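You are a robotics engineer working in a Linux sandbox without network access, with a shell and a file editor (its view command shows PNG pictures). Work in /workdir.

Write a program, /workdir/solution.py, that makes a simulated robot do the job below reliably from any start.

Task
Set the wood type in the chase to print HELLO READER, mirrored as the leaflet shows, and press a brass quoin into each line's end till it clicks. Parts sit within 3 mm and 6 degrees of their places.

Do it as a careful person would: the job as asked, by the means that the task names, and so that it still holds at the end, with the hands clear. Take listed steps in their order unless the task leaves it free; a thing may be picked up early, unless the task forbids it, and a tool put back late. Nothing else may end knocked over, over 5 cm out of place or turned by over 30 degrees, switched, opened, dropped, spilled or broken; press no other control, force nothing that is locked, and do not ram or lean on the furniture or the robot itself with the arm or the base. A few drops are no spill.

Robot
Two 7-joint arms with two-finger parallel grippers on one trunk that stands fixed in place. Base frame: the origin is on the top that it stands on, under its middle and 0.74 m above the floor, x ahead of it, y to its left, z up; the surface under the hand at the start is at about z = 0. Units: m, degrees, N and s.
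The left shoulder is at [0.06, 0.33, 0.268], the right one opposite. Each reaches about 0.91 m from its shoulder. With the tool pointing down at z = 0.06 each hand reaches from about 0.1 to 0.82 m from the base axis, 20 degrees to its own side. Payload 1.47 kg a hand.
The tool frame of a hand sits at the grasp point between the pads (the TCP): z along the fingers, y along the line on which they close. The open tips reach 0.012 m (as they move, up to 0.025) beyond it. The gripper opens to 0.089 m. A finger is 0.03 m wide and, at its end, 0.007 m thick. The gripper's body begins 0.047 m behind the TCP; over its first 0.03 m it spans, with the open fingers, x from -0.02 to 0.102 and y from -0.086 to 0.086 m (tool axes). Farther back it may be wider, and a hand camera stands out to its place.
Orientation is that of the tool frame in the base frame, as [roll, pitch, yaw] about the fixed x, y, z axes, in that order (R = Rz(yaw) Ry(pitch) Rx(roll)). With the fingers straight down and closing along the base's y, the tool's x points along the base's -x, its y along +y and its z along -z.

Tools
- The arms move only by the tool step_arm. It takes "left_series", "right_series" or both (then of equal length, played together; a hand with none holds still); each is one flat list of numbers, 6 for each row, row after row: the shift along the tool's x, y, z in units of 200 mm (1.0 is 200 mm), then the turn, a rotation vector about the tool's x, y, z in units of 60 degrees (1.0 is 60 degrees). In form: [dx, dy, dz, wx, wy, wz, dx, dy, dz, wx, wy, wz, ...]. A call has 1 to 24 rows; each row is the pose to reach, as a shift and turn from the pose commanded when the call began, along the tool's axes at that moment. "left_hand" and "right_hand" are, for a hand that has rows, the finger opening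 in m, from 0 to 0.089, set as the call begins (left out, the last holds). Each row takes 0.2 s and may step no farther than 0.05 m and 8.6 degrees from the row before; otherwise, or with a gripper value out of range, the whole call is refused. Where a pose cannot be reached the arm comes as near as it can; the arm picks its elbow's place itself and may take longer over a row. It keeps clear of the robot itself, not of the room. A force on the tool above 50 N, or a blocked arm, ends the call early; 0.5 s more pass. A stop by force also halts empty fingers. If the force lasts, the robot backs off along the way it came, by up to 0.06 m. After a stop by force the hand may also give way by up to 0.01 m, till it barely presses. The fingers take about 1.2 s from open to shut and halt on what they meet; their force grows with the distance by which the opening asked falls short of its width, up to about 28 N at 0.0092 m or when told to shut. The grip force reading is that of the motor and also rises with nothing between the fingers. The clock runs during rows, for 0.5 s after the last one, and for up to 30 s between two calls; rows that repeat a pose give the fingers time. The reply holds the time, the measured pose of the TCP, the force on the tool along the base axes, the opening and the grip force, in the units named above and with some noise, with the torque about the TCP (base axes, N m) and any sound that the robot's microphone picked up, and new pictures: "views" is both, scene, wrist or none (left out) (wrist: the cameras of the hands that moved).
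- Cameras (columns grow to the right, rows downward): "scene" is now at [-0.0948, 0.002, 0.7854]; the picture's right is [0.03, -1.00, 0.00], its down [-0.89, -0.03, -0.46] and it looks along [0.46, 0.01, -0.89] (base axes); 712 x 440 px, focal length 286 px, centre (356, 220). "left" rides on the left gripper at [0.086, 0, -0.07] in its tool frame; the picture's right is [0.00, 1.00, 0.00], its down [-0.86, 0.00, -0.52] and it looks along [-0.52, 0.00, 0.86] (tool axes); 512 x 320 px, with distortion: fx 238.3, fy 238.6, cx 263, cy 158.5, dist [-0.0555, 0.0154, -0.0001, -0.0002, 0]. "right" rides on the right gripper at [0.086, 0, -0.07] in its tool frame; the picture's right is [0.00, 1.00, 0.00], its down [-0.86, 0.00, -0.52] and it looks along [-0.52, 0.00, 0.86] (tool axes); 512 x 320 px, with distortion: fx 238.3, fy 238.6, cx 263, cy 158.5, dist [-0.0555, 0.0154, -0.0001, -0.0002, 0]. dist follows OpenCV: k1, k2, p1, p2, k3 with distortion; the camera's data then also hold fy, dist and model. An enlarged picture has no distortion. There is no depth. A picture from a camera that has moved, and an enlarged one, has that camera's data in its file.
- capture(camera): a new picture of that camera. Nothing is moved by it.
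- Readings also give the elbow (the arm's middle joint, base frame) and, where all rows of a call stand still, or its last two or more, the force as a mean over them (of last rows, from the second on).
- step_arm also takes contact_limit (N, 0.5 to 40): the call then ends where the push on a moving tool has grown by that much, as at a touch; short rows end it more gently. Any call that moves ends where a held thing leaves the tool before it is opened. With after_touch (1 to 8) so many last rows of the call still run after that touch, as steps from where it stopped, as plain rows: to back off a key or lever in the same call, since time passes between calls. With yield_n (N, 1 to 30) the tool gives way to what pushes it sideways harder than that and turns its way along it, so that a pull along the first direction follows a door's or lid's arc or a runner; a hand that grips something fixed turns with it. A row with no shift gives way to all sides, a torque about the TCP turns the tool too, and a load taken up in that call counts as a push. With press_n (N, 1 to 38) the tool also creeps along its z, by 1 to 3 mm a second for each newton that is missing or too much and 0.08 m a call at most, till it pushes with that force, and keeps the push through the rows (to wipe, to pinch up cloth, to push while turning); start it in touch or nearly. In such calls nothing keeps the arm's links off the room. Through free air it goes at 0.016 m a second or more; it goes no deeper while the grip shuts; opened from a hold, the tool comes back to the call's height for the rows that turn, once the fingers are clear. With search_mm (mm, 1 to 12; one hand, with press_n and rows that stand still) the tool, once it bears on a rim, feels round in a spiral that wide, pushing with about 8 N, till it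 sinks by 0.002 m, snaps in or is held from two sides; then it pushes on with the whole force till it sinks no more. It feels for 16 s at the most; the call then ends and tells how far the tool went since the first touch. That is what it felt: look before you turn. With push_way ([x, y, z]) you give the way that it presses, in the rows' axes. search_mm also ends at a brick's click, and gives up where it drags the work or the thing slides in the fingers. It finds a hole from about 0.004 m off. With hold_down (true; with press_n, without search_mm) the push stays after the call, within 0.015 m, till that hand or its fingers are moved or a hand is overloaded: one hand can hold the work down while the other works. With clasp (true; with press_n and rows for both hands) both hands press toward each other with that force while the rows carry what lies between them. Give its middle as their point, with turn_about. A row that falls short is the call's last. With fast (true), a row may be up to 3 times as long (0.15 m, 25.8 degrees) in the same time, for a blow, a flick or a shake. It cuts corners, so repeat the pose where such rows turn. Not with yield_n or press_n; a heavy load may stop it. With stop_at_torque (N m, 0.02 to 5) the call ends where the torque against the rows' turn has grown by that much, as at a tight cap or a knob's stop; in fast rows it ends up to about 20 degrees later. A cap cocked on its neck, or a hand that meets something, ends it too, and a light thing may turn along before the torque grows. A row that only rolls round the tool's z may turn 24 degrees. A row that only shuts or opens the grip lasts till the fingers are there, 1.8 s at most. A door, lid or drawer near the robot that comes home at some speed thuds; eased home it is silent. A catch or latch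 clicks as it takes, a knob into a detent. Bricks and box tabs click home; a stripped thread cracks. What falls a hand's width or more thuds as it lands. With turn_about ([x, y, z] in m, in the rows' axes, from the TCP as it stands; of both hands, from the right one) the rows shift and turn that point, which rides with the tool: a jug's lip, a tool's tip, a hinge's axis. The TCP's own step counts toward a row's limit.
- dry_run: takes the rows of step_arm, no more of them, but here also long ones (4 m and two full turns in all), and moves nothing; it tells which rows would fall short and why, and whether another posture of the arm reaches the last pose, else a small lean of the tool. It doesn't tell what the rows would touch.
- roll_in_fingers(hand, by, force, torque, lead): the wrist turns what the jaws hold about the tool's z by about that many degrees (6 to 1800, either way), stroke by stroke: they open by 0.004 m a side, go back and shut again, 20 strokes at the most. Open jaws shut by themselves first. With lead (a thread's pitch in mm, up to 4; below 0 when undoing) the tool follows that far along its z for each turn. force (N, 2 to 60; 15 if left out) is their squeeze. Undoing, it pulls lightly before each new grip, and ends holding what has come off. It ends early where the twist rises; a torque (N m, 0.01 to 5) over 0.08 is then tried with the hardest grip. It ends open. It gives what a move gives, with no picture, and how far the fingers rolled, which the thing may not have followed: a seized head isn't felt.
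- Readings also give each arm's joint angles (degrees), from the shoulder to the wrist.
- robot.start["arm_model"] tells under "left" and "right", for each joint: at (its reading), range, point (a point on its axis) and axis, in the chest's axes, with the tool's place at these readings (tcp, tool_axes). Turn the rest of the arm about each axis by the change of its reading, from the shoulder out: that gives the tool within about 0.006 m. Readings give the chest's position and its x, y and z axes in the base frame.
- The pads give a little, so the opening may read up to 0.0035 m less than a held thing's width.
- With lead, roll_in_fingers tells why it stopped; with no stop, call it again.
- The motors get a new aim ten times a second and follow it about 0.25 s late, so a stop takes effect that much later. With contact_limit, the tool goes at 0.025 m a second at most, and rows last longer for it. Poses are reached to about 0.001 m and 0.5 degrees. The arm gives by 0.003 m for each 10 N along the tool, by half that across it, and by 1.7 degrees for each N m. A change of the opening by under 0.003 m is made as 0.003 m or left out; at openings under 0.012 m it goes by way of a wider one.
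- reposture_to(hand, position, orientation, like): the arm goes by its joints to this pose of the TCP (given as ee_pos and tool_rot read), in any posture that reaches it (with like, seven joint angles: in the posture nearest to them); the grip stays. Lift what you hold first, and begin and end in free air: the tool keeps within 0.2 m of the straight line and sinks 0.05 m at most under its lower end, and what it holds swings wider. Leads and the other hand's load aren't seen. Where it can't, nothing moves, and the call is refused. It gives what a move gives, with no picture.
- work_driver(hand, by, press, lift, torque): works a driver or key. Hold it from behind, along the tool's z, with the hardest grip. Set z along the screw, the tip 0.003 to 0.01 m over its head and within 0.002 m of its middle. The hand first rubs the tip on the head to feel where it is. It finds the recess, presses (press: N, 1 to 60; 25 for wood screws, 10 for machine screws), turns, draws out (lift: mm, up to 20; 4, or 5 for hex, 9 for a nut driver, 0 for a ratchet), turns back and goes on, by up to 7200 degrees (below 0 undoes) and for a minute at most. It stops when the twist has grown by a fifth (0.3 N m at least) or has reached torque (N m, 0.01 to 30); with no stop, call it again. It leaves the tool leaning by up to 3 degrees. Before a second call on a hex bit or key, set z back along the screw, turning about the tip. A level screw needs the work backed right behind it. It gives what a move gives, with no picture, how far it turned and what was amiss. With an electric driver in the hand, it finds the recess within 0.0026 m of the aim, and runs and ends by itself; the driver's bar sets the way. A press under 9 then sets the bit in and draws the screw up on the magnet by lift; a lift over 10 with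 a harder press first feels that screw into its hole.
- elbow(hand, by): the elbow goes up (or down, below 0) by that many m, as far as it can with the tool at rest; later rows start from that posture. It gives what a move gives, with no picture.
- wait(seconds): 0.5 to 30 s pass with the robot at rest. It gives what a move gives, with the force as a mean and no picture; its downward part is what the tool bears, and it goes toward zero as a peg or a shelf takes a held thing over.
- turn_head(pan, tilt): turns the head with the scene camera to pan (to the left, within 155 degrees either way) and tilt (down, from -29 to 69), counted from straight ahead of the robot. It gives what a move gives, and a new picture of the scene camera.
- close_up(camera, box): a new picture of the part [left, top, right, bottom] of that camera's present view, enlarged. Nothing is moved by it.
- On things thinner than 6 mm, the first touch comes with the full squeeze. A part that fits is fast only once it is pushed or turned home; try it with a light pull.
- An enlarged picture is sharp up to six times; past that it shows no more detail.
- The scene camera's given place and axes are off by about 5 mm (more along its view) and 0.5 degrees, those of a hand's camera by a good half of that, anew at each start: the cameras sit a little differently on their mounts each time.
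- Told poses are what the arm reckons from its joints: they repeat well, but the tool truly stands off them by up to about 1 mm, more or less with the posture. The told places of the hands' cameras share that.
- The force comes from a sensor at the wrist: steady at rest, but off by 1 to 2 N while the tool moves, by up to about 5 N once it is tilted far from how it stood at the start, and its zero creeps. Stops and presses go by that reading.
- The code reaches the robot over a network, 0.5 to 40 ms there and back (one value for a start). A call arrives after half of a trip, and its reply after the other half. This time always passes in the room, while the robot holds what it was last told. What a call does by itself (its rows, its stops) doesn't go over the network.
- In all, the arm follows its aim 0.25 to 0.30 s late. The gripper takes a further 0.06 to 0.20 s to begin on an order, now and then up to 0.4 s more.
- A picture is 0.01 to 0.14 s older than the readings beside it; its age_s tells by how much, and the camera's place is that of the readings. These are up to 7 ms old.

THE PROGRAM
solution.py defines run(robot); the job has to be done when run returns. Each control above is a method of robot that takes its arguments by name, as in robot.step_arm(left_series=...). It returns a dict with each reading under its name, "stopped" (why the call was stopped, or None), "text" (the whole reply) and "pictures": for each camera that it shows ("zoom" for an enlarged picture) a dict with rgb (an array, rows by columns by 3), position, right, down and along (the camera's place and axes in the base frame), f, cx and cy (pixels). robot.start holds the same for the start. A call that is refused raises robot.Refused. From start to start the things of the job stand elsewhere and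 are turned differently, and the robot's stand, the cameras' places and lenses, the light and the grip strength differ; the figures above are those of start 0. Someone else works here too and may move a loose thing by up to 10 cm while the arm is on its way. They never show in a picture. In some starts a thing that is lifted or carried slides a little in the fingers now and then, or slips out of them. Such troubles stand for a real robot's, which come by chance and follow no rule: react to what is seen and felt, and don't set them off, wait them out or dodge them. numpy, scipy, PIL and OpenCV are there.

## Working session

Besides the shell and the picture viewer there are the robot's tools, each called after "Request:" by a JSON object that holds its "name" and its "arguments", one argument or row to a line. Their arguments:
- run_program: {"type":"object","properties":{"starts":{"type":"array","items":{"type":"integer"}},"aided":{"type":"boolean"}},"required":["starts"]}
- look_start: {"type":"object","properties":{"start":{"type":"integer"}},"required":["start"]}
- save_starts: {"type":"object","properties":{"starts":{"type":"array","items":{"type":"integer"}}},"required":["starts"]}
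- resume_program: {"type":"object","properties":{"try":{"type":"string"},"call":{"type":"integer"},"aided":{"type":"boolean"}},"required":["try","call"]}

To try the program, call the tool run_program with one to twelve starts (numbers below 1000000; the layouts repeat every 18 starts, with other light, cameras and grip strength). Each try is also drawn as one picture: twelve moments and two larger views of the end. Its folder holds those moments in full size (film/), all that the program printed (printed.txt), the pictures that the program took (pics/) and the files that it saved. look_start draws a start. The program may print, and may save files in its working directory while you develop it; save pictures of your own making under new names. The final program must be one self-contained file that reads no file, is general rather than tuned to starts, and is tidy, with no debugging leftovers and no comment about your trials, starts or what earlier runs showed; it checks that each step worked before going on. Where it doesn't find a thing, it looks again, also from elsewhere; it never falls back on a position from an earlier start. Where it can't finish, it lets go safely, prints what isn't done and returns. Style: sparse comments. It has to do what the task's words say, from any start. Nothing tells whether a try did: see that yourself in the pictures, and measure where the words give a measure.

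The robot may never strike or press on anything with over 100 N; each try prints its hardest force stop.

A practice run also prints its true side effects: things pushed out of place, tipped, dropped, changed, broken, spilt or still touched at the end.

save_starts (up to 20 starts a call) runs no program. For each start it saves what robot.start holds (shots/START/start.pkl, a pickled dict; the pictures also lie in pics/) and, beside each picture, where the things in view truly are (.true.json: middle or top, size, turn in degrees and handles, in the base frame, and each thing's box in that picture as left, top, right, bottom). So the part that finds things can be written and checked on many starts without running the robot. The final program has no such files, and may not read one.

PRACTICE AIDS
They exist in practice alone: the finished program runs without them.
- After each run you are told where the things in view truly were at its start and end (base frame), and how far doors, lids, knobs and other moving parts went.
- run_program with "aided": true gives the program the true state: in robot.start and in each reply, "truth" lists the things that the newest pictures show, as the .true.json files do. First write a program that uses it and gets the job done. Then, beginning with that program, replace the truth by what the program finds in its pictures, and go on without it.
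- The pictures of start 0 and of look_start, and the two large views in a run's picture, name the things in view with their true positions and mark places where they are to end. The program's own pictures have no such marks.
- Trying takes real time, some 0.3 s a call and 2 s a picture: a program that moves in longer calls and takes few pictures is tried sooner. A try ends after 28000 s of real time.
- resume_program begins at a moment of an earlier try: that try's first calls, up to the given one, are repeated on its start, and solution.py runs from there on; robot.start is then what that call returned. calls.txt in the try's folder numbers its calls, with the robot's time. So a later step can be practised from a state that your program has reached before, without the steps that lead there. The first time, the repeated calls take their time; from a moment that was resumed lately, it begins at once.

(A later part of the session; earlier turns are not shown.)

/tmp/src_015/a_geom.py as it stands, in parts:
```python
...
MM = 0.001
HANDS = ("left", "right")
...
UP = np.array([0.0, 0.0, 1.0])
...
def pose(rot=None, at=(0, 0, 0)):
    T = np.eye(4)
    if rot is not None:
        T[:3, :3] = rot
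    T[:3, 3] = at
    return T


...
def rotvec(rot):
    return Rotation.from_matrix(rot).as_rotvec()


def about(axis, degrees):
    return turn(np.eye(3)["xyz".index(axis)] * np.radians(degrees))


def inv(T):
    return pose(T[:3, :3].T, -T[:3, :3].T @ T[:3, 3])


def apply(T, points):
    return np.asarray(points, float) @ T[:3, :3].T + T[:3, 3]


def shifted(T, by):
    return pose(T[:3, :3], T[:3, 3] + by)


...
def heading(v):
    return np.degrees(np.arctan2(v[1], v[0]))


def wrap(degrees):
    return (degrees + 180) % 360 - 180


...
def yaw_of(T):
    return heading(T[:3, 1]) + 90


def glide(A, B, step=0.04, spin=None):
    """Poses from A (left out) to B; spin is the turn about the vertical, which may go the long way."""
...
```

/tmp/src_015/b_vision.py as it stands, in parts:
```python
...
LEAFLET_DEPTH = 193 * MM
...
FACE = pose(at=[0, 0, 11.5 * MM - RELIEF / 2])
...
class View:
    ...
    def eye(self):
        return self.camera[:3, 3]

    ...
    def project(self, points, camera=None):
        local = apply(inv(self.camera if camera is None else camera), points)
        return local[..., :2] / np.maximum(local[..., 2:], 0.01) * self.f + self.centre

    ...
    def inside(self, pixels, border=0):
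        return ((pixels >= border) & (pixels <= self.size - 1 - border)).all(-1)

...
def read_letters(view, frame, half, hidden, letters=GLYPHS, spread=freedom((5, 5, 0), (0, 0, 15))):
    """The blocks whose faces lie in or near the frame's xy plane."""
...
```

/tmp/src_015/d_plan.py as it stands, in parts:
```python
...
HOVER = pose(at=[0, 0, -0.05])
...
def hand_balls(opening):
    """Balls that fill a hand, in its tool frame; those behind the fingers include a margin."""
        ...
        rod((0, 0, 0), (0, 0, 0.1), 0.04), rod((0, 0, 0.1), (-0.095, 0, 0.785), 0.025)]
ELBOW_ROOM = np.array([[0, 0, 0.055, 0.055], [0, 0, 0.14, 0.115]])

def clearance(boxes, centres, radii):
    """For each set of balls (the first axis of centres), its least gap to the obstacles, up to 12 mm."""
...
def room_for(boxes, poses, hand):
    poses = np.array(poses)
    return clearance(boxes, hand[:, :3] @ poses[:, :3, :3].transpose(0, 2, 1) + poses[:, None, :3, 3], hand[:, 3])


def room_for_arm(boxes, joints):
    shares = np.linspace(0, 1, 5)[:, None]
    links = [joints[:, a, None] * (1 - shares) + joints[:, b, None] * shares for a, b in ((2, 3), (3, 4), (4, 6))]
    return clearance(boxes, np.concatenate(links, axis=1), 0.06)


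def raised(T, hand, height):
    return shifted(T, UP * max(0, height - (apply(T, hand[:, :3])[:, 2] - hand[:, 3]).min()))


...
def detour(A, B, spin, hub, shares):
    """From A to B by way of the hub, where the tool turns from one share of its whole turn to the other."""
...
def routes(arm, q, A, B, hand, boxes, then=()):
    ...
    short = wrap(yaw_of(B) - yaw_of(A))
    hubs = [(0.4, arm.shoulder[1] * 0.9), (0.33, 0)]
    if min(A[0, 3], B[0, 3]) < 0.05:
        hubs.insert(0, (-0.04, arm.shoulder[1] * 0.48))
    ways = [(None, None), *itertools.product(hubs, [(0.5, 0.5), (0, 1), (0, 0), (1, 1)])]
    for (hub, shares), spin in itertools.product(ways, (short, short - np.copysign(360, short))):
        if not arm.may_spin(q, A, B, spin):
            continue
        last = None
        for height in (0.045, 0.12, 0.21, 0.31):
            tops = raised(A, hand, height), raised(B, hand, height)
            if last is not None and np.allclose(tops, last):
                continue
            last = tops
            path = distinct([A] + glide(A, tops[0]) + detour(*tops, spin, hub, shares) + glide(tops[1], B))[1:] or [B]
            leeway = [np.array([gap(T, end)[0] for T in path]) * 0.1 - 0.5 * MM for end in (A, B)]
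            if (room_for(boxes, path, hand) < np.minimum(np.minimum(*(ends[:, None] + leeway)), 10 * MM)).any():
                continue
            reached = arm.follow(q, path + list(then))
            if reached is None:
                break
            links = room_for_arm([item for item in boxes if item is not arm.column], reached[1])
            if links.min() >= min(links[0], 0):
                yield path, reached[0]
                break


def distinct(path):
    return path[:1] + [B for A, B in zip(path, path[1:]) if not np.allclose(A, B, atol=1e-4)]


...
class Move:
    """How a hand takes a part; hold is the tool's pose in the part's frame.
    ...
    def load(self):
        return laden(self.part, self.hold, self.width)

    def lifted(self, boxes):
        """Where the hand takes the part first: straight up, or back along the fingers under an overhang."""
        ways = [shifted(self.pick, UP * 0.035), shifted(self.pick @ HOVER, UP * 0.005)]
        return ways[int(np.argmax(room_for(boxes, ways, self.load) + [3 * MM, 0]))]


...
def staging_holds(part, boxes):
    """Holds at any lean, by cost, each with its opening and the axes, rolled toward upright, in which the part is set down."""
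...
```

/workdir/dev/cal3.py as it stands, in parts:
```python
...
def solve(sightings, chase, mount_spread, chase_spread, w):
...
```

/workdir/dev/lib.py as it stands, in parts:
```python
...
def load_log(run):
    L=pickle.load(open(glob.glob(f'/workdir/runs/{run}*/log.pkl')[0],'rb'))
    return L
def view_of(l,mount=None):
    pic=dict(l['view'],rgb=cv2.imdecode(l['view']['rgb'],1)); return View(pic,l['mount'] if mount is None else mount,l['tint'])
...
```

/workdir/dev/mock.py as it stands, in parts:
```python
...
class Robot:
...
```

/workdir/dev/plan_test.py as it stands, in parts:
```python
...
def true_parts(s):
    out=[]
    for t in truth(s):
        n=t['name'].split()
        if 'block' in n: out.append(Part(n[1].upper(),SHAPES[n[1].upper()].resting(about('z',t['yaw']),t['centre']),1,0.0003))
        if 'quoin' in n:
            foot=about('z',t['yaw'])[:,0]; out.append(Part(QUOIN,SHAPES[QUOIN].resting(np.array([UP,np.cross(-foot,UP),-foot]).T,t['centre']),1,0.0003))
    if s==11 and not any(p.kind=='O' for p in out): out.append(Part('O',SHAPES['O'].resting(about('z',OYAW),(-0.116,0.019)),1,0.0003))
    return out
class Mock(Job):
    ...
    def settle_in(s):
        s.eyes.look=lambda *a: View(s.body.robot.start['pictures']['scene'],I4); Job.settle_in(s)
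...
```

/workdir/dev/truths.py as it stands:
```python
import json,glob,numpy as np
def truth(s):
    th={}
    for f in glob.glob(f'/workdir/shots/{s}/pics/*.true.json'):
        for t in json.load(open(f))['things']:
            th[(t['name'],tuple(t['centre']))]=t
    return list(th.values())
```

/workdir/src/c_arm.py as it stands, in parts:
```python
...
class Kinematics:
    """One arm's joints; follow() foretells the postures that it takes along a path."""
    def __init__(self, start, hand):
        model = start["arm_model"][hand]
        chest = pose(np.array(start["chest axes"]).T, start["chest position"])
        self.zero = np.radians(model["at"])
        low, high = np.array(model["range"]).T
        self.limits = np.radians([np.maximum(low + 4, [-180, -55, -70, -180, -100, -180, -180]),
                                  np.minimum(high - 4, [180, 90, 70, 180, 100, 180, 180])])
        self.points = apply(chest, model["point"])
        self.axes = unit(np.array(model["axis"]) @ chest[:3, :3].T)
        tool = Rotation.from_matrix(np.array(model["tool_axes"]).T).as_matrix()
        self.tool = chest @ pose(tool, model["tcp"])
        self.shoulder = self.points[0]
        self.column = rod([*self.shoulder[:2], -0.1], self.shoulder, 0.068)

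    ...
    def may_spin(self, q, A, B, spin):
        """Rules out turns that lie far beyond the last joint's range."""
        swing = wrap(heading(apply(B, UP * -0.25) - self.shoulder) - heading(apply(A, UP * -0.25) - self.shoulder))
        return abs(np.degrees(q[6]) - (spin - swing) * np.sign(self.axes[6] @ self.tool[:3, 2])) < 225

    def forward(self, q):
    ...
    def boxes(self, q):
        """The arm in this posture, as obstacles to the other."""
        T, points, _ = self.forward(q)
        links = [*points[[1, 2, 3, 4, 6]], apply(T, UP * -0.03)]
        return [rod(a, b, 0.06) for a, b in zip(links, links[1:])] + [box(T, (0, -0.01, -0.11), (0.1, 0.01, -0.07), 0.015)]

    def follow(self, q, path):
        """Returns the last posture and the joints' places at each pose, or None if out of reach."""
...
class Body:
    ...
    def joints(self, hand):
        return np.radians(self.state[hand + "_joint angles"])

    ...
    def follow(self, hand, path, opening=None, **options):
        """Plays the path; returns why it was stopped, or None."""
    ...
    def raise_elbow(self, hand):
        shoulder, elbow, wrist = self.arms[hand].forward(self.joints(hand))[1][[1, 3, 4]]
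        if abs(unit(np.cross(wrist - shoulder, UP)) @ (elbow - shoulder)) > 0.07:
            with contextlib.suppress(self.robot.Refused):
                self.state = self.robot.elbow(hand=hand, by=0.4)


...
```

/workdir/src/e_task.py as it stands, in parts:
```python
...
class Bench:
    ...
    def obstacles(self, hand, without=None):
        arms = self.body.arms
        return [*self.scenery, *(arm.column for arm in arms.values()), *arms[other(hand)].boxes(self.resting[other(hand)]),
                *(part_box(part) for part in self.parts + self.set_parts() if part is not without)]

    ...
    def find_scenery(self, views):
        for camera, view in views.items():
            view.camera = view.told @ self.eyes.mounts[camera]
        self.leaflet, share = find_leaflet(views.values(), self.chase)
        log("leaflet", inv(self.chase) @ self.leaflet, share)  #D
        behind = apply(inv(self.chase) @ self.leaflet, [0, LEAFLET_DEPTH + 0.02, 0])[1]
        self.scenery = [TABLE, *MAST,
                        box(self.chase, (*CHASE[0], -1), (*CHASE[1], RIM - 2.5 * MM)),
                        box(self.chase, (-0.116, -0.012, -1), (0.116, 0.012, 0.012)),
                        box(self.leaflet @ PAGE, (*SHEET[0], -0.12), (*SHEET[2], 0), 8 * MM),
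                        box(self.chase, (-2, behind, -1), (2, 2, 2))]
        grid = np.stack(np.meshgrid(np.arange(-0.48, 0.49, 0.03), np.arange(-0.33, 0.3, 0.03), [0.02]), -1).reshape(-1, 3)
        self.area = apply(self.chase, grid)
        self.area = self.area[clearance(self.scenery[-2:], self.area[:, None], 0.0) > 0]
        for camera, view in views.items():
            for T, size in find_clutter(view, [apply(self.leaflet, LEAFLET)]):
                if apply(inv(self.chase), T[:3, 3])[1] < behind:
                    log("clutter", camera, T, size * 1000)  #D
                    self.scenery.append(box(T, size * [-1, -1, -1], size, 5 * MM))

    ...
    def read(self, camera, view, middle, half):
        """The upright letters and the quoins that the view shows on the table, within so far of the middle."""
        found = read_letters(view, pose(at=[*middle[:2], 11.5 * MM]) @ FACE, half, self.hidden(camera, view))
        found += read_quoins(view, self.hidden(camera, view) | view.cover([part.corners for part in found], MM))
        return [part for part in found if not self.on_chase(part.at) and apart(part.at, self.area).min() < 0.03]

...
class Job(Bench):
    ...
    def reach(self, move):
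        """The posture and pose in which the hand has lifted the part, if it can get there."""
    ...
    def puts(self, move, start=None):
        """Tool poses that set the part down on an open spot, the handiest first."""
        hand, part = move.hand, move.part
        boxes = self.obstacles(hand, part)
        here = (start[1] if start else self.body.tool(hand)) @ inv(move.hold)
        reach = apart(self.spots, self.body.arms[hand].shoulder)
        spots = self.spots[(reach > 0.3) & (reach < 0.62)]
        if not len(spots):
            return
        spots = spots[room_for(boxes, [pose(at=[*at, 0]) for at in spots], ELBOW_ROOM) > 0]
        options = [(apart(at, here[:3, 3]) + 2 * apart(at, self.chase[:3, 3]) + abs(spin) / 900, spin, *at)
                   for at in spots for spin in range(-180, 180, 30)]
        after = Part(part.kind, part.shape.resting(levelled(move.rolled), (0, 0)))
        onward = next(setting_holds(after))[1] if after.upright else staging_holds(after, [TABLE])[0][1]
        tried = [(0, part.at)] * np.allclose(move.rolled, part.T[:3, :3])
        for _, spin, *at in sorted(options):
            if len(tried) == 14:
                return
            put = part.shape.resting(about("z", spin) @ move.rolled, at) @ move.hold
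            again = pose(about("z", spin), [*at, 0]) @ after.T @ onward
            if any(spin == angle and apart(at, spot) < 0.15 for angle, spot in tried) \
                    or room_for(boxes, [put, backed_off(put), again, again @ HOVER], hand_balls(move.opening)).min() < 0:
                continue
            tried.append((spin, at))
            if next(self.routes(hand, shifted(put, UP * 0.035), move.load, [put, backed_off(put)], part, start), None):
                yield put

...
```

View /tmp/w.png

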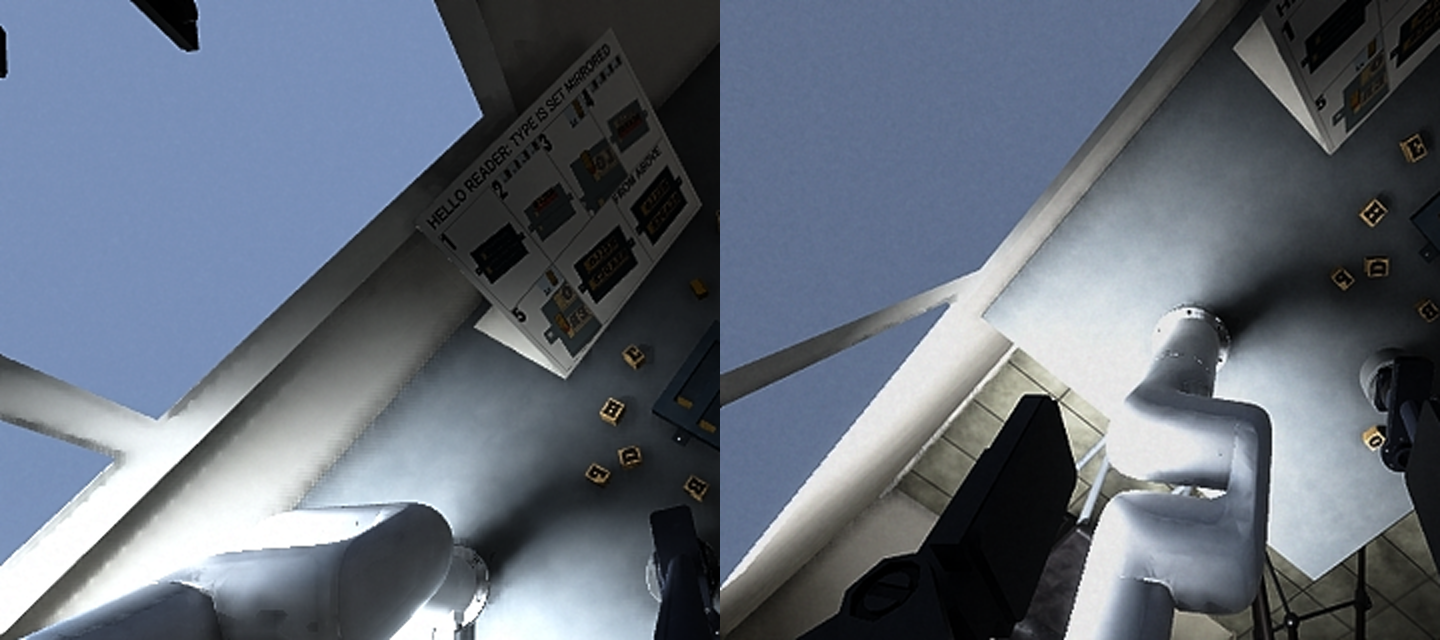

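```bash
cd /workdir/dev; cat > fa.py <<'E'
from lib import *
st=pickle.load(open('/workdir/shots/11/start.pkl','rb'))
K=Kinematics(st,'left')
chase=pose(about('z',-44.8),[.2801,-.1151,0])
for q in ([-9,31,58,118,-20,46,98],[-6,33,57,114,-19,51,84],[-5,43,64,110,-44,63,27],[-6,42,65,112,-44,60,29],[-10,36,65,118,-42,53,22],[13,47,54,86,-35,82,15],[2,23,47,125,-22,37,157],[22,57,55,79,-49,97,-3],[40,40,37,109,-72,86,149]):
    T,P,A=K.forward(np.radians(q))
    d=(P[3]-P[4])@A[4]
    print(q,'bend y %.0f elbow y %.0f'%(apply(inv(chase),P[4]+A[4]*d)[1]*1000,apply(inv(chase),P[3])[1]*1000),'axis4.y %.2f'%(A[3]@chase[:3,1]), 'axis5.y %.2f'%(A[4]@chase[:3,1]))
# layouts
import re
for s in range(18):
    t=truth(s); lf=[x for x in t if 'leaflet' in x['name']]
    print(s,[(np.round(x['centre'],2).tolist(),x['yaw']) for x in lf],end='; ')
E
python fa.py
```

```text
[-9, 31, 58, 118, -20, 46, 98] bend y 299 elbow y 275 axis4.y 0.90 axis5.y 0.31
[-6, 33, 57, 114, -19, 51, 84] bend y 299 elbow y 275 axis4.y 0.89 axis5.y 0.33
[-5, 43, 64, 110, -44, 63, 27] bend y 325 elbow y 296 axis4.y 0.79 axis5.y 0.49
[-6, 42, 65, 112, -44, 60, 29] bend y 323 elbow y 295 axis4.y 0.79 axis5.y 0.50
[-10, 36, 65, 118, -42, 53, 22] bend y 313 elbow y 289 axis4.y 0.84 axis5.y 0.44
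[13, 47, 54, 86, -35, 82, 15] bend y 281 elbow y 249 axis4.y 0.79 axis5.y 0.45
[2, 23, 47, 125, -22, 37, 157] bend y 245 elbow y 233 axis4.y 0.96 axis5.y 0.24
[22, 57, 55, 79, -49, 97, -3] bend y 257 elbow y 223 axis4.y 0.70 axis5.y 0.56
[40, 40, 37, 109, -72, 86, 149] bend y 138 elbow y 148 axis4.y 0.83 axis5.y 0.54
0 []; 1 [([0.63, 0.02, 0.13], -90.0)]; 2 [([0.52, 0.05, 0.13], -45.0)]; 3 [([0.63, -0.08, 0.13], -45.0)]; 4 [([0.61, 0.1, 0.13], -90.0)]; 5 [([0.59, 0.11, 0.13], -91.0)]; 6 [([0.63, 0.12, 0.13], -91.0)]; 7 [([0.57, 0.11, 0.13], -88.0)]; 8 []; 9 [([0.62, -0.04, 0.13], -95.0)]; 10 [([0.6, -0.0, 0.13], -94.0)]; 11 [([0.56, 0.04, 0.13], -44.0)]; 12 []; 13 [([0.62, 0.02, 0.13], -89.0)]; 14 [([0.61, 0.03, 0.13], -95.0)]; 15 [([0.63, -0.04, 0.13], -41.0)]; 16 [([0.54, 0.0, 0.13], -51.0)]; 17 []; 
```

```bash
cd /workdir; python - <<'E'
def sub(path,a,b,n=1):
    s=open(path).read(); assert s.count(a)==n,(a,s.count(a)); open(path,'w').write(s.replace(a,b))
c='src/c_arm.py'; d='src/d_plan.py'; e='src/e_task.py'
sub(c,'''        tool = Rotation.from_matrix(np.array(model["tool_axes"]).T).as_matrix()
''','''        self.points[4] += self.axes[4] * ((self.points[3] - self.points[4]) @ self.axes[4])  # the forearm's bend
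        tool = Rotation.from_matrix(np.array(model["tool_axes"]).T).as_matrix()
''')
sub(c,"links = [*points[[1, 2, 3, 4, 6]], apply(T, UP * -0.03)]","links = [*points[[1, 2, 3, 5, 6]], apply(T, UP * -0.03)]")
sub(c,"[1][[1, 3, 4]]","[1][[1, 3, 5]]")
sub(d,'''    links = [joints[:, a, None] * (1 - shares) + joints[:, b, None] * shares for a, b in ((2, 3), (3, 4), (4, 6))]
    return clearance(boxes, np.concatenate(links, axis=1), 0.06)
''','''    links = [joints[:, a, None] * (1 - shares) + joints[:, b, None] * shares for a, b in ((2, 3), (3, 5), (5, 6))]
    walls = [(T, half, radius) for T, half, radius in boxes if half.min() > 0.4]
    return np.minimum(clearance(boxes, np.concatenate(links, axis=1), 0.06), clearance(walls, joints[:, 3:5], ELBOW_BULK))
''')
sub(d,'''ELBOW_ROOM = np.array''','''ELBOW_BULK = 0.135
HAND_ROOM = np.array''')
sub(e,"ELBOW_ROOM","HAND_ROOM")
sub(e,"[0, LEAFLET_DEPTH + 0.02, 0]","[0, LEAFLET_DEPTH, 0]")
E
cat dev/o11.py; grep -n "O" runs/0*_start11/trace.txt | grep -E "parts|scan.*O0" | head -3 | cut -c1-200
```

```text
import os; os.environ['OYAW']='42'
from plan_test import *
r=Robot(11); j=Mock(r); j.truth=true_parts(11); j.note=[]; j.settle_in()
print(np.array(r.start['arm_model']['left']['range']).T, np.array(r.start['arm_model']['right']['range']).T, j.chase[:3,3])
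O=[p for p in j.parts if p.kind=='O'][0]
print([(p.kind,p.at[:2]) for p in j.parts if apart(p.at,O.at)<0.2])
for hand in HANDS:
    boxes=j.obstacles(hand,O); arm=j.body.arms[hand]
    H=staging_holds(O,boxes); print(hand,len(H))
    for c,hold,op,rolled in H[:30]:
        pick=O.T@hold; sh=hand_balls(op); desc=glide(pick@HOVER,pick,0.015)
        rm=room_for(boxes,desc,sh).min()
        ik=[]
        A=j.body.tool(hand); B=pick@HOVER; short=wrap(yaw_of(B)-yaw_of(A))
        for spin in (short,short-np.copysign(360,short)):
            f=arm.follow(j.body.joints(hand),glide(A,shifted(B,UP*0.2),spin=spin)+glide(shifted(B,UP*0.2),B)+desc); ik.append(f and np.degrees(f[0]).round().tolist())
        print('  yaw %.0f lean %.0f op %.3f room %.1f'%(yaw_of(pick),np.degrees(np.arcsin(pick[2,0])),op,rm*1000),arm.may_reach(B),ik)grep: runs/0*_start11/trace.txt: No such file or directory
```

```bash
cd /workdir/dev; sed -i "s/(-0.116,0.019)/(float(os.environ.get('OX',-0.116)),float(os.environ.get('OY',0.019)))/" plan_test.py; sed -i "s/os.environ\['OYAW'\]='42'/os.environ.setdefault('OYAW','46.4')/" o11.py; python - <<'E'
exec(open('lib.py').read())
np.set_printoptions(precision=4)
L=load_log('016_start29')
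for i in range(11,31):
    l=L[i]; v=view_of(l)
    if v.inside(v.project(np.array([-.117,.017,.02]))):
        for p in read_letters(v,pose(at=[-.117,.017,11.5*MM])@FACE,0.06,np.zeros(v.rgb.shape[:2],bool)): print(i,l['camera'],p.kind,p.at,heading(p.T[:3,0]),p.score)
        print([ (x['centre'],x['yaw']) for x in l['truth'] or [] if ' o ' in x['name']])
E
OX=-0.117 OY=0.017 python o11.py | cut -c1-200
```

```text
[]
[]
19 left O [-0.1175  0.0169  0.0115] 46.36879151439885 0.9529875195710957
[([-0.116, 0.019, 0.012], 42.0)]
[([-0.116, 0.019, 0.012], 42.0)]
[([-0.116, 0.019, 0.012], 42.0)]
[[-175. -116. -175.   -3. -175.  -95. -175.]
 [ 175.  118.  175.  181.  175.  178.  175.]] [[-175. -116. -175.   -3. -175.  -95. -175.]
 [ 175.  118.  175.  181.  175.  178.  175.]] [ 0.28 -0.12  0.  ]
[('O', array([-0.12,  0.02]))]
left 12
  yaw 136 lean -10 op 0.036 room 2.2 True [None, [100.0, 4.0, 25.0, 153.0, -28.0, 25.0, -74.0]]
  yaw 136 lean -20 op 0.036 room 3.3 True [None, [93.0, 6.0, 34.0, 151.0, -48.0, 31.0, -53.0]]
  yaw -44 lean 20 op 0.036 room 2.3 True [None, None]
  yaw -44 lean 28 op 0.036 room 3.6 True [None, None]
  yaw 136 lean -28 op 0.036 room 3.1 True [None, [91.0, 8.0, 40.0, 149.0, -59.0, 40.0, -42.0]]
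  yaw -44 lean 36 op 0.036 room 3.7 True [None, None]
  yaw -44 lean 45 op 0.036 room 3.7 True [None, None]
  yaw -44 lean 54 op 0.036 room 3.7 True [None, None]
  yaw 46 lean 54 op 0.042 room 3.7 True [None, None]
  yaw 46 lean 45 op 0.042 room 3.6 True [None, None]
  yaw -44 lean 62 op 0.036 room 3.6 True [None, None]
  yaw 46 lean 62 op 0.042 room 3.6 True [None, None]
right 12
  yaw 136 lean -10 op 0.036 room 2.2 True [[77.0, 21.0, 42.0, 132.0, -25.0, 45.0, 1.0], None]
  yaw 136 lean -20 op 0.036 room 3.3 True [[79.0, 27.0, 43.0, 124.0, -27.0, 59.0, 4.0], None]
  yaw -44 lean 20 op 0.036 room 2.3 True [None, None]
  yaw -44 lean 28 op 0.036 room 3.6 True [None, None]
  yaw 136 lean -28 op 0.036 room 3.1 True [[81.0, 33.0, 43.0, 117.0, -29.0, 70.0, 6.0], None]
  yaw -44 lean 36 op 0.036 room 3.7 True [None, None]
  yaw -44 lean 45 op 0.036 room 3.7 True [None, None]
  yaw -44 lean 54 op 0.036 room 3.7 True [None, None]
  yaw 46 lean 54 op 0.042 room 3.7 True [None, None]
  yaw 46 lean 45 op 0.042 room 3.6 True [None, None]
  yaw -44 lean 62 op 0.036 room 3.6 True [None, None]
  yaw 46 lean 62 op 0.042 room 3.6 True [None, None]
```

```bash
cd /workdir/dev; cat > o11b.py <<'E'
import os; os.environ.setdefault('OYAW','46.4')
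from plan_test import *
r=Robot(11); j=Mock(r); j.truth=true_parts(11); j.note=[]; j.settle_in()
O=[p for p in j.parts if p.kind=='O'][0]
for hand in HANDS:
    boxes=j.obstacles(hand,O); arm=j.body.arms[hand]
    H=staging_holds(O,boxes); print(hand,len(H))
    for c,hold,op,rolled in H[:30]:
        pick=O.T@hold; sh=hand_balls(op); desc=glide(pick@HOVER,pick,0.015)
        ik=[]
        A=j.body.tool(hand); B=pick@HOVER; short=wrap(yaw_of(B)-yaw_of(A))
        for spin in (short,short-np.copysign(360,short)):
            f=arm.follow(j.body.joints(hand),glide(A,shifted(B,UP*0.2),spin=spin)+glide(shifted(B,UP*0.2),B)+desc)
            if f: ik.append((np.degrees(f[0]).round().tolist(),[int(room_for_arm([b],f[1][-1:])[0]*1000) for b in boxes[:6]]))
        m=Move(hand,O,hold,op,rolled=rolled); t=time.time(); st=j.reach(m)
        print('  yaw %.0f lean %.0f'%(yaw_of(pick),np.degrees(np.arcsin(pick[2,0]))),ik,'reach',st and np.degrees(st[0]).round(),'put',st and next(j.puts(m,st),None) is not None,'%.0fs'%(time.time()-t))
E
OX=-0.117 OY=0.017 python o11b.py | cut -c1-200; OYAW=42 python o11b.py | grep -v "reach None"| cut -c1-200
```

```text
left 12
  yaw 136 lean -10 [([100.0, 4.0, 25.0, 153.0, -28.0, 25.0, -74.0], [12, 12, 12, 12, 12, 12])] reach None put None 1s
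  yaw 136 lean -20 [([93.0, 6.0, 34.0, 151.0, -48.0, 31.0, -53.0], [12, 12, 12, 12, 12, 12])] reach None put None 1s
  yaw -44 lean 20 [] reach None put None 0s
  yaw -44 lean 28 [] reach None put None 0s
  yaw 136 lean -28 [([91.0, 8.0, 40.0, 149.0, -59.0, 40.0, -42.0], [12, 12, 12, 12, 12, 12])] reach None put None 1s
  yaw -44 lean 36 [] reach None put None 0s
  yaw -44 lean 45 [] reach None put None 0s
  yaw -44 lean 54 [] reach None put None 0s
  yaw 46 lean 54 [] reach None put None 1s
  yaw 46 lean 45 [] reach None put None 1s
  yaw -44 lean 62 [] reach None put None 0s
  yaw 46 lean 62 [] reach None put None 1s
right 12
  yaw 136 lean -10 [([77.0, 21.0, 42.0, 132.0, -25.0, 45.0, 1.0], [12, 12, 12, 12, -35, 12])] reach None put None 0s
  yaw 136 lean -20 [([79.0, 27.0, 43.0, 124.0, -27.0, 59.0, 4.0], [12, 12, 12, 12, -33, 12])] reach None put None 0s
  yaw -44 lean 20 [] reach None put None 1s
  yaw -44 lean 28 [] reach None put None 1s
  yaw 136 lean -28 [([81.0, 33.0, 43.0, 117.0, -29.0, 70.0, 6.0], [12, 12, 12, 12, -46, 12])] reach None put None 1s
  yaw -44 lean 36 [] reach None put None 1s
  yaw -44 lean 45 [] reach None put None 1s
  yaw -44 lean 54 [] reach None put None 1s
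  yaw 46 lean 54 [] reach None put None 0s
  yaw 46 lean 45 [] reach None put None 0s
  yaw -44 lean 62 [] reach None put None 1s
  yaw 46 lean 62 [] reach None put None 0s
left 13
right 13
```

```bash
cd /workdir/dev; cat > o11c.py <<'E'
import os; os.environ.setdefault('OYAW','46.4')
from plan_test import *
r=Robot(11); j=Mock(r); j.truth=true_parts(11); j.note=[]; j.settle_in()
O=[p for p in j.parts if p.kind=='O'][0]
hand='left'
boxes=j.obstacles(hand,O); arm=j.body.arms[hand]
c,hold,op,rolled=staging_holds(O,boxes)[0]
pick=O.T@hold; sh=hand_balls(op); desc=glide(pick@HOVER,pick,0.015)
q=j.body.joints(hand); A=j.body.tool(hand); B=pick@HOVER; print(np.degrees(q),B[:3,3],yaw_of(B))
short=wrap(yaw_of(B)-yaw_of(A))
for hub in (None,(-0.04,0.158),(-0.1,0.16),(-0.15,0.15),(0.05,0.13),(-0.05,0.13)):
  for shares in [(0.5, 0.5), (0, 1), (0, 0), (1, 1)][:4 if hub else 1]:
    for spin in (short, short - np.copysign(360, short)):
        if not arm.may_spin(q,A,B,spin): continue
        out=[]
        for height in (0.045,0.12,0.21,0.31):
            tops = raised(A, sh, height), raised(B, sh, height)
            path = distinct([A] + glide(A, tops[0]) + detour(*tops, spin, hub, shares) + glide(tops[1], B))[1:]
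            rm=room_for(boxes,path,sh); k=rm.argmin()
            n=max(k for k in range(0,len(path)+1,3) if k==0 or arm.follow(q,path[:k])); 
            out.append('room %.0f@%d/%d ik %d'%(rm.min()*1000,k,len(path),n)+('' if n>=len(path)-2 else str(np.degrees(arm.follow(q,path[:n])[0]).round().astype(int))))
        print(hub,shares,round(spin),' | '.join(out[::3]))
E
OX=-0.117 OY=0.017 python o11c.py | cut -c1-220
```

```text
[ 31.83 -30.49  -0.31  80.36  -7.39 119.66  27.32] [-0.14  0.04  0.08] 136.4
None (0.5, 0.5) -224 room -13@24/33 ik 9[ 54 -54   0 120   1 108  -6] | room -21@25/40 ik 39
(-0.04, 0.158) (0.5, 0.5) -224 room 10@30/34 ik 6[ 46 -52   2 109   0 115   8] | room 7@24/41 ik 39
(-0.04, 0.158) (0, 1) -224 room 12@0/52 ik 3[ 33 -49   7 104  -2 115  36] | room 12@0/55 ik 3[ 32 -46   9  96  -1 120  38]
(-0.04, 0.158) (0, 0) -224 room -17@21/44 ik 3[ 33 -49   7 104  -2 115  36] | room -27@20/49 ik 3[ 32 -46   9  96  -1 120  38]
(-0.04, 0.158) (1, 1) -224 room 12@0/41 ik 18[ 77 -54  -1 118  -1 117 -46] | room 12@0/46 ik 45
(-0.1, 0.16) (0.5, 0.5) -224 room 12@0/34 ik 6[ 46 -54   3 109   2 117  10] | room 12@0/41 ik 39
(-0.1, 0.16) (0, 1) -224 room 12@0/53 ik 3[ 32 -49   7 103  -2 117  37] | room 12@0/56 ik 3[ 32 -45   8  94  -2 121  37]
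(-0.1, 0.16) (0, 0) -224 room 7@21/45 ik 3[ 32 -49   7 103  -2 117  37] | room -7@21/51 ik 3[ 32 -45   8  94  -2 121  37]
(-0.1, 0.16) (1, 1) -224 room 12@0/41 ik 15[ 69 -54   0 113   1 119 -32] | room 12@0/45 ik 45
(-0.15, 0.15) (0.5, 0.5) -224 room 12@0/34 ik 6[ 46 -55   5 109   3 118  12] | room 12@0/41 ik 39
(-0.15, 0.15) (0, 1) -224 room 12@0/54 ik 3[ 32 -49   8 101  -2 118  37] | room 12@0/57 ik 3[ 32 -45   9  93  -2 122  37]
(-0.15, 0.15) (0, 0) -224 room 12@0/46 ik 3[ 32 -49   8 101  -2 118  37] | room 10@20/52 ik 3[ 32 -45   9  93  -2 122  37]
(-0.15, 0.15) (1, 1) -224 room 12@0/41 ik 15[ 70 -54   3 113   4 119 -29] | room 12@0/45 ik 45
(0.05, 0.13) (0.5, 0.5) -224 room -13@24/34 ik 9[ 54 -54   1 119   1 109  -4] | room -20@25/41 ik 39
(0.05, 0.13) (0, 1) -224 room 10@48/51 ik 3[ 33 -49   8 108  -2 111  38] | room -2@44/54 ik 3[ 32 -45  10  99  -1 117  40]
(0.05, 0.13) (0, 0) -224 room -48@22/42 ik 3[ 33 -49   8 108  -2 111  38] | room -55@21/47 ik 3[ 32 -45  10  99  -1 117  40]
(0.05, 0.13) (1, 1) -224 room 10@39/42 ik 24[ 91 -54  -5 127  -8 108 -76] | room -2@37/47 ik 45
(-0.05, 0.13) (0.5, 0.5) -224 room -5@15/34 ik 6[ 46 -51   3 109   1 115   9] | room -6@16/41 ik 39
(-0.05, 0.13) (0, 1) -224 room -13@23/52 ik 3[ 33 -48   8 104  -2 115  37] | room -14@23/55 ik 6[ 32 -54  18 102   8 122  48]
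(-0.05, 0.13) (0, 0) -224 room -30@20/44 ik 3[ 33 -48   8 104  -2 115  37] | room -39@21/50 ik 6[ 32 -54  18 102   8 122  48]
(-0.05, 0.13) (1, 1) -224 room 12@0/41 ik 39 | room 12@0/45 ik 45
```

```bash
cd /workdir; python - <<'E'
def sub(path,a,b,n=1):
    s=open(path).read(); assert s.count(a)==n,(a,s.count(a)); open(path,'w').write(s.replace(a,b))
d='src/d_plan.py'
sub(d,'''        last = None
        for height in (0.045, 0.12, 0.21, 0.31):
            tops''','''        last, heights = None, [0.045, 0.12, 0.21, 0.31]
        while heights:
            height = heights.pop(0)
            tops''')
sub(d,'''            if reached is None:
                break
''','''            if reached is None:
                del heights[:-1]
                continue
''')
E
cd dev; (OX=-0.117 OY=0.017 python o11b.py | grep -v "reach None"| cut -c1-200)& (OYAW=42 python o11b.py | grep -v "reach None"| cut -c1-200 > /tmp/o2); wait; cat /tmp/o2
```

```text
left 12
right 12
left 13
  yaw 132 lean -20 [([93.0, 4.0, 34.0, 152.0, -50.0, 29.0, -56.0], [12, 12, 12, 12, 12, 12])] reach [ 86. -11.  47. 155. -22.  33. -76.] put False 12s
right 13
```

```bash
cd /workdir/dev; cat >> o11c.py <<'E'
print('-----')
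m=Move(hand,O,hold,op,rolled=rolled); lifted=m.lifted(boxes); print(lifted[:3,3],pick[:3,3])
for hub,shares in (((-0.04,0.158),(1,1)),((-0.1,0.16),(1,1)),((-0.1,0.16),(.5,.5)),((-0.15,0.15),(.5,.5)),((-0.15,0.15),(1,1))):
    spin=short-360
    for height in (0.21,0.31):
        tops = raised(A, sh, height), raised(B, sh, height)
        path = distinct([A] + glide(A, tops[0]) + detour(*tops, spin, hub, shares) + glide(tops[1], B))[1:]+desc+[lifted]
        n=max(k for k in range(0,len(path)+1) if k==0 or arm.follow(q,path[:k])); f=arm.follow(q,path[:n])
        print(hub,shares,height,n,len(path),np.degrees(f[0]).round(),[int(room_for_arm([b],f[1]).min()*1000) for b in boxes[:5]],room_for(boxes,path[:-5],sh).min())
E
OX=-0.117 OY=0.017 python o11c.py | sed -n '/-----/,$p' | cut -c1-220
```

```text
-----
[-0.13  0.03  0.06] [-0.13  0.03  0.03]
(-0.04, 0.158) (1, 1) 0.21 49 49 [107.  -4.  19. 153. -17.  30. -82.] [12, 12, 12, 12, 12] 0.012
(-0.04, 0.158) (1, 1) 0.31 51 51 [106.  -4.  20. 153. -17.  30. -82.] [12, 12, 12, 12, 12] 0.012
(-0.1, 0.16) (1, 1) 0.21 49 49 [103.  -4.  24. 153. -17.  30. -83.] [12, 12, 12, 12, 12] 0.012
(-0.1, 0.16) (1, 1) 0.31 50 50 [103.  -4.  23. 153. -17.  30. -83.] [12, 12, 12, 12, 12] 0.012
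(-0.1, 0.16) (0.5, 0.5) 0.21 8 44 [ 51. -54.   6. 107.   5. 120.   5.] [12, 12, 12, 12, 12] 0.012
(-0.1, 0.16) (0.5, 0.5) 0.31 46 46 [ 84.  -5.  42. 153. -14.  30. -85.] [12, 12, 12, 12, 12] 0.012
(-0.15, 0.15) (0.5, 0.5) 0.21 8 44 [ 51. -55.   9. 106.   8. 121.   8.] [12, 12, 12, 12, 12] 0.012
(-0.15, 0.15) (0.5, 0.5) 0.31 46 46 [ 77.  -5.  50. 153. -12.  30. -86.] [12, 12, 12, 12, 12] 0.012
(-0.15, 0.15) (1, 1) 0.21 49 49 [ 98.  -4.  28. 153. -16.  30. -83.] [12, 12, 12, 12, 12] 0.012
(-0.15, 0.15) (1, 1) 0.31 50 50 [ 99.  -4.  28. 153. -16.  30. -83.] [12, 12, 12, 12, 12] 0.012
```

```bash
cd /workdir/dev; sed -n '/^def routes/,/^def distinct/p' ../src/d_plan.py; cat > o11d.py <<'E'
import os; os.environ.setdefault('OYAW','46.4')
from plan_test import *
r=Robot(11); j=Mock(r); j.truth=true_parts(11); j.note=[]; j.settle_in()
O=[p for p in j.parts if p.kind=='O'][0]
hand='left'
boxes=j.obstacles(hand,O); arm=j.body.arms[hand]
c,hold,op,rolled=staging_holds(O,boxes)[0]
pick=O.T@hold; sh=hand_balls(op); desc=glide(pick@HOVER,pick,0.015)
q=j.body.joints(hand); A=j.body.tool(hand); B=pick@HOVER
m=Move(hand,O,hold,op,rolled=rolled); lifted=m.lifted(boxes)
short=wrap(yaw_of(B)-yaw_of(A)); spin=short-360
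for height in (0.045,0.12,0.21,0.31):
    tops = raised(A, sh, height), raised(B, sh, height)
    path = distinct([A] + glide(A, tops[0]) + detour(*tops, spin, (-0.04,0.158), (1,1)) + glide(tops[1], B))[1:]
    f=arm.follow(q,path+desc+[lifted]); print(height,room_for(boxes,path,sh).min(),f and [int(room_for_arm([b],f[1]).min()*1000) for b in boxes])
print(j.reach(m))
E
OX=-0.117 OY=0.017 python o11d.py
```

```text
def routes(arm, q, A, B, hand, boxes, then=()):
    """Clear paths from A to B after which the arm can also pass the poses in then; each with its last posture."""
    ends = room_for(boxes, [A, B], hand)
    if ends[1] < 0 or not arm.may_reach(B):
        return
    short = wrap(yaw_of(B) - yaw_of(A))
    hubs = [(0.4, arm.shoulder[1] * 0.9), (0.33, 0)]
    if min(A[0, 3], B[0, 3]) < 0.05:
        hubs.insert(0, (-0.04, arm.shoulder[1] * 0.48))
    ways = [(None, None), *itertools.product(hubs, [(0.5, 0.5), (0, 1), (0, 0), (1, 1)])]
    for (hub, shares), spin in itertools.product(ways, (short, short - np.copysign(360, short))):
        if not arm.may_spin(q, A, B, spin):
            continue
        last, heights = None, [0.045, 0.12, 0.21, 0.31]
        while heights:
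            height = heights.pop(0)
            tops = raised(A, hand, height), raised(B, hand, height)
            if last is not None and np.allclose(tops, last):
                continue
            last = tops
            path = distinct([A] + glide(A, tops[0]) + detour(*tops, spin, hub, shares) + glide(tops[1], B))[1:] or [B]
            leeway = [np.array([gap(T, end)[0] for T in path]) * 0.1 - 0.5 * MM for end in (A, B)]
            if (room_for(boxes, path, hand) < np.minimum(np.minimum(*(ends[:, None] + leeway)), 10 * MM)).any():
                continue
            reached = arm.follow(q, path + list(then))
            if reached is None:
                del heights[:-1]
                continue
            links = room_for_arm([item for item in boxes if item is not arm.column], reached[1])
            if links.min() >= min(links[0], 0):
                yield path, reached[0]
                break


def distinct(path):
0.045 0.012 None
0.12 0.012 None
0.21 0.012 [12, 12, 12, 12, 12, 12, 12, 12, -98, 12, 12, 12, 12, 12, 12, 12, 12, 12, 12, 12, 12, 12, 12, 12, 12, 12, 12, 12, 12, 12, 12, 12]
0.31 0.012 [12, 12, 12, 12, 12, 12, 12, 12, -85, 12, 12, 12, 12, 12, 12, 12, 12, 12, 12, 12, 12, 12, 12, 12, 12, 12, 12, 12, 12, 12, 12, 12]
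None
```

```bash
cd /workdir/dev; cat > o11e.py <<'E'
import os; os.environ.setdefault('OYAW','46.4')
from plan_test import *
r=Robot(11); j=Mock(r); j.truth=true_parts(11); j.note=[]; j.settle_in()
O=[p for p in j.parts if p.kind=='O'][0]
hand='right'
boxes=j.obstacles(hand,O); arm=j.body.arms[hand]
qs=[j.body.joints(hand),np.radians([28,-10,21,156,7,33,-91])]
for c,hold,op,rolled in staging_holds(O,boxes):
  pick=O.T@hold; sh=hand_balls(op); desc=glide(pick@HOVER,pick,0.015); B=pick@HOVER
  m=Move(hand,O,hold,op,rolled=rolled); lifted=m.lifted(boxes); lean=np.degrees(np.arcsin(pick[2,0]))
  if round(abs(lean)) not in (10,20,45): continue
  for q in qs:
    A=arm.forward(q)[0]; short=wrap(yaw_of(B)-yaw_of(A)); ok=[]; why=Counter()
    for hub,shares,spin,height in itertools.product([(-0.04,-0.158),(-0.15,-0.17),(-0.25,-0.2),(-0.28,-0.1)],[(.5,.5),(0,0),(1,1)],(short,short-np.copysign(360,short)),(0.12,0.31)):
        if not arm.may_spin(q,A,B,spin): continue
        tops = raised(A, sh, height), raised(B, sh, height)
        path = distinct([A] + glide(A, tops[0]) + detour(*tops, spin, hub, shares) + glide(tops[1], B))[1:]
        if room_for(boxes,path,sh).min()<0.003: why['hand']+=1; continue
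        f=arm.follow(q,path+desc+[lifted])
        if f is None: why['ik']+=1; continue
        if room_for_arm([b for b in boxes if b is not arm.column],f[1]).min()<0: why['arm']+=1; continue
        ok.append((hub,shares[0],round(spin),height,np.degrees(f[0]).round().astype(int).tolist()))
    print('yaw %.0f lean %.0f'%(yaw_of(pick),lean),dict(why),len(ok),[o[:4] for o in ok[:5]],ok and ok[0][4])
E
OX=-0.117 OY=0.017 python o11e.py | cut -c1-260
```

```text
yaw 136 lean -10 {'hand': 10, 'ik': 13, 'arm': 1} 0 [] []
yaw 136 lean -10 {'hand': 13, 'ik': 11} 0 [] []
yaw 136 lean -20 {'hand': 11, 'ik': 12, 'arm': 1} 0 [] []
yaw 136 lean -20 {'hand': 15, 'ik': 9} 0 [] []
yaw -44 lean 20 {'hand': 35, 'ik': 13} 0 [] []
yaw -44 lean 20 {'hand': 37, 'ik': 11} 0 [] []
yaw -44 lean 45 {'ik': 20, 'hand': 28} 0 [] []
yaw -44 lean 45 {'ik': 19, 'hand': 29} 0 [] []
yaw 46 lean 45 {'ik': 24} 0 [] []
yaw 46 lean 45 {'ik': 17, 'hand': 7} 0 [] []
```

```bash
cd /workdir/dev; cat > o11f.py <<'E'
import os; os.environ.setdefault('OYAW','46.4')
from plan_test import *
r=Robot(11); j=Mock(r); j.truth=true_parts(11); j.note=[]; j.settle_in()
O=[p for p in j.parts if p.kind=='O'][0]
rng=np.random.default_rng(0)
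lo,hi=np.radians(np.array(r.start['arm_model']['left']['range']).T)
def ik(K,q,goal):
    for _ in range(60):
        T,P,A=K.forward(q); e=np.r_[goal[:3,3]-T[:3,3],rotvec(goal[:3,:3]@T[:3,:3].T)]
        if np.abs(e).max()<1e-3: 
            q=(q+np.pi)%(2*np.pi)-np.pi
            return (q,P) if (q>lo+.07).all() and (q<hi-.07).all() else None
        J=np.vstack([np.cross(A,T[:3,3]-P).T,A.T]); d=J.T@np.linalg.solve(J@J.T+1e-3*np.eye(6),e); q=q+d*min(1,0.4/np.abs(d).max())
for hand in HANDS:
  boxes=j.obstacles(hand,O); arm=j.body.arms[hand]
  for c,hold,op,rolled in staging_holds(O,boxes):
    pick=O.T@hold; lean=np.degrees(np.arcsin(pick[2,0])); S=[]
    for _ in range(60):
        s=ik(arm,np.radians([rng.uniform(-170,170),rng.uniform(-40,60),rng.uniform(-90,90),rng.uniform(40,160),rng.uniform(-90,90),rng.uniform(20,120),rng.uniform(-170,170)]),pick)
        if s and room_for_arm([b for b in boxes if b is not arm.column],s[1][None])[0]>0.005 and s[1][3,2]>0.4: S.append(np.degrees(s[0]).round().astype(int).tolist())
    S.sort(key=lambda q:abs(q[2])+abs(q[4]))
    print(hand,'yaw %.0f lean %.0f'%(yaw_of(pick),lean),len(S),S[:3])
E
OX=-0.117 OY=0.017 python o11f.py | cut -c1-200
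```

```text
left yaw 136 lean -10 35 [[133, 3, -8, 153, -24, 24, -77], [137, 3, -12, 153, -23, 24, -77], [140, 4, -15, 153, -23, 24, -77]]
left yaw 136 lean -20 32 [[128, 4, 0, 151, -44, 29, -57], [120, 5, 8, 151, -45, 30, -56], [140, 4, -12, 151, -42, 29, -58]]
left yaw -44 lean 20 36 [[118, 5, 11, 151, -44, 30, 125], [143, 4, -14, 151, -42, 29, 123], [159, 5, -30, 152, -39, 28, 122]]
left yaw -44 lean 28 25 [[135, 6, -2, 149, -52, 36, 136], [122, 6, 11, 149, -54, 37, 137], [150, 6, -17, 150, -51, 35, 134]]
left yaw 136 lean -28 33 [[129, 6, 2, 150, -54, 36, -45], [134, 6, -4, 150, -54, 35, -45], [126, 6, 4, 149, -55, 36, -45]]
left yaw -44 lean 36 23 [[130, 9, 9, 147, -59, 45, 146], [153, 9, -14, 148, -56, 42, 143], [128, 9, 11, 147, -59, 45, 146]]
left yaw -44 lean 45 30 [[138, 14, 6, 145, -62, 53, 153], [163, 14, -19, 145, -58, 49, 150], [164, 14, -20, 145, -58, 49, 150]]
left yaw -44 lean 54 33 [[-136, 54, -66, 147, 0, 34, 114], [146, 19, 3, 141, -63, 62, 159], [142, 19, 7, 141, -64, 63, 159]]
left yaw 46 lean 54 12 [[145, 48, -25, 95, 6, 95, 162], [148, 49, -29, 95, 8, 95, 160], [149, 49, -30, 95, 9, 95, 160]]
left yaw 46 lean 45 11 [[135, 38, -12, 103, -1, 84, 169], [147, 40, -26, 103, 6, 85, 163], [147, 40, -26, 103, 7, 85, 163]]
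left yaw -44 lean 62 30 [[154, 25, 0, 138, -63, 69, 163], [153, 25, 1, 138, -63, 69, 163], [159, 25, -6, 138, -61, 67, 162]]
left yaw 46 lean 62 0 []
right yaw 136 lean -10 14 [[140, 17, -20, 133, 4, 41, -20], [146, 18, -26, 133, 7, 41, -22], [157, 20, -37, 133, 14, 42, -27]]
right yaw 136 lean -20 11 [[143, 22, -23, 125, 3, 54, -19], [145, 22, -25, 125, 5, 54, -20], [151, 24, -32, 125, 8, 54, -23]]
right yaw -44 lean 20 17 [[128, 22, -7, 123, -3, 55, 166], [130, 22, -9, 123, -2, 55, 166], [130, 22, -10, 123, -2, 55, 165]]
right yaw -44 lean 28 11 [[125, 26, -4, 116, -6, 65, 169], [136, 27, -15, 116, 0, 65, 164], [159, 34, -40, 116, 14, 66, 153]]
right yaw 136 lean -28 22 [[125, 25, -4, 119, -6, 64, -12], [127, 25, -6, 119, -5, 64, -12], [128, 25, -7, 119, -5, 64, -13]]
right yaw -44 lean 36 14 [[134, 34, -13, 107, -2, 75, 166], [139, 35, -19, 107, 1, 75, 163], [141, 35, -21, 107, 2, 75, 162]]
right yaw -44 lean 45 12 [[135, 41, -14, 97, -2, 86, 165], [144, 44, -26, 97, 5, 86, 160], [146, 44, -28, 97, 6, 86, 159]]
right yaw -44 lean 54 12 [[125, 49, -1, 85, -10, 99, 171], [128, 50, -5, 85, -7, 98, 169], [131, 50, -8, 85, -5, 98, 167]]
right yaw 46 lean 54 31 [[146, 20, -2, 140, -69, 58, 157], [153, 20, -9, 140, -67, 56, 156], [137, 20, 7, 140, -71, 61, 157]]
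right yaw 46 lean 45 32 [[144, 15, -4, 142, -65, 50, 150], [133, 15, 7, 142, -68, 52, 151], [153, 15, -13, 143, -64, 47, 149]]
right yaw -44 lean 62 0 []
right yaw 46 lean 62 27 [[149, 26, 0, 137, -70, 67, 161], [142, 26, 6, 137, -72, 69, 162], [162, 26, -14, 137, -66, 62, 160]]
```

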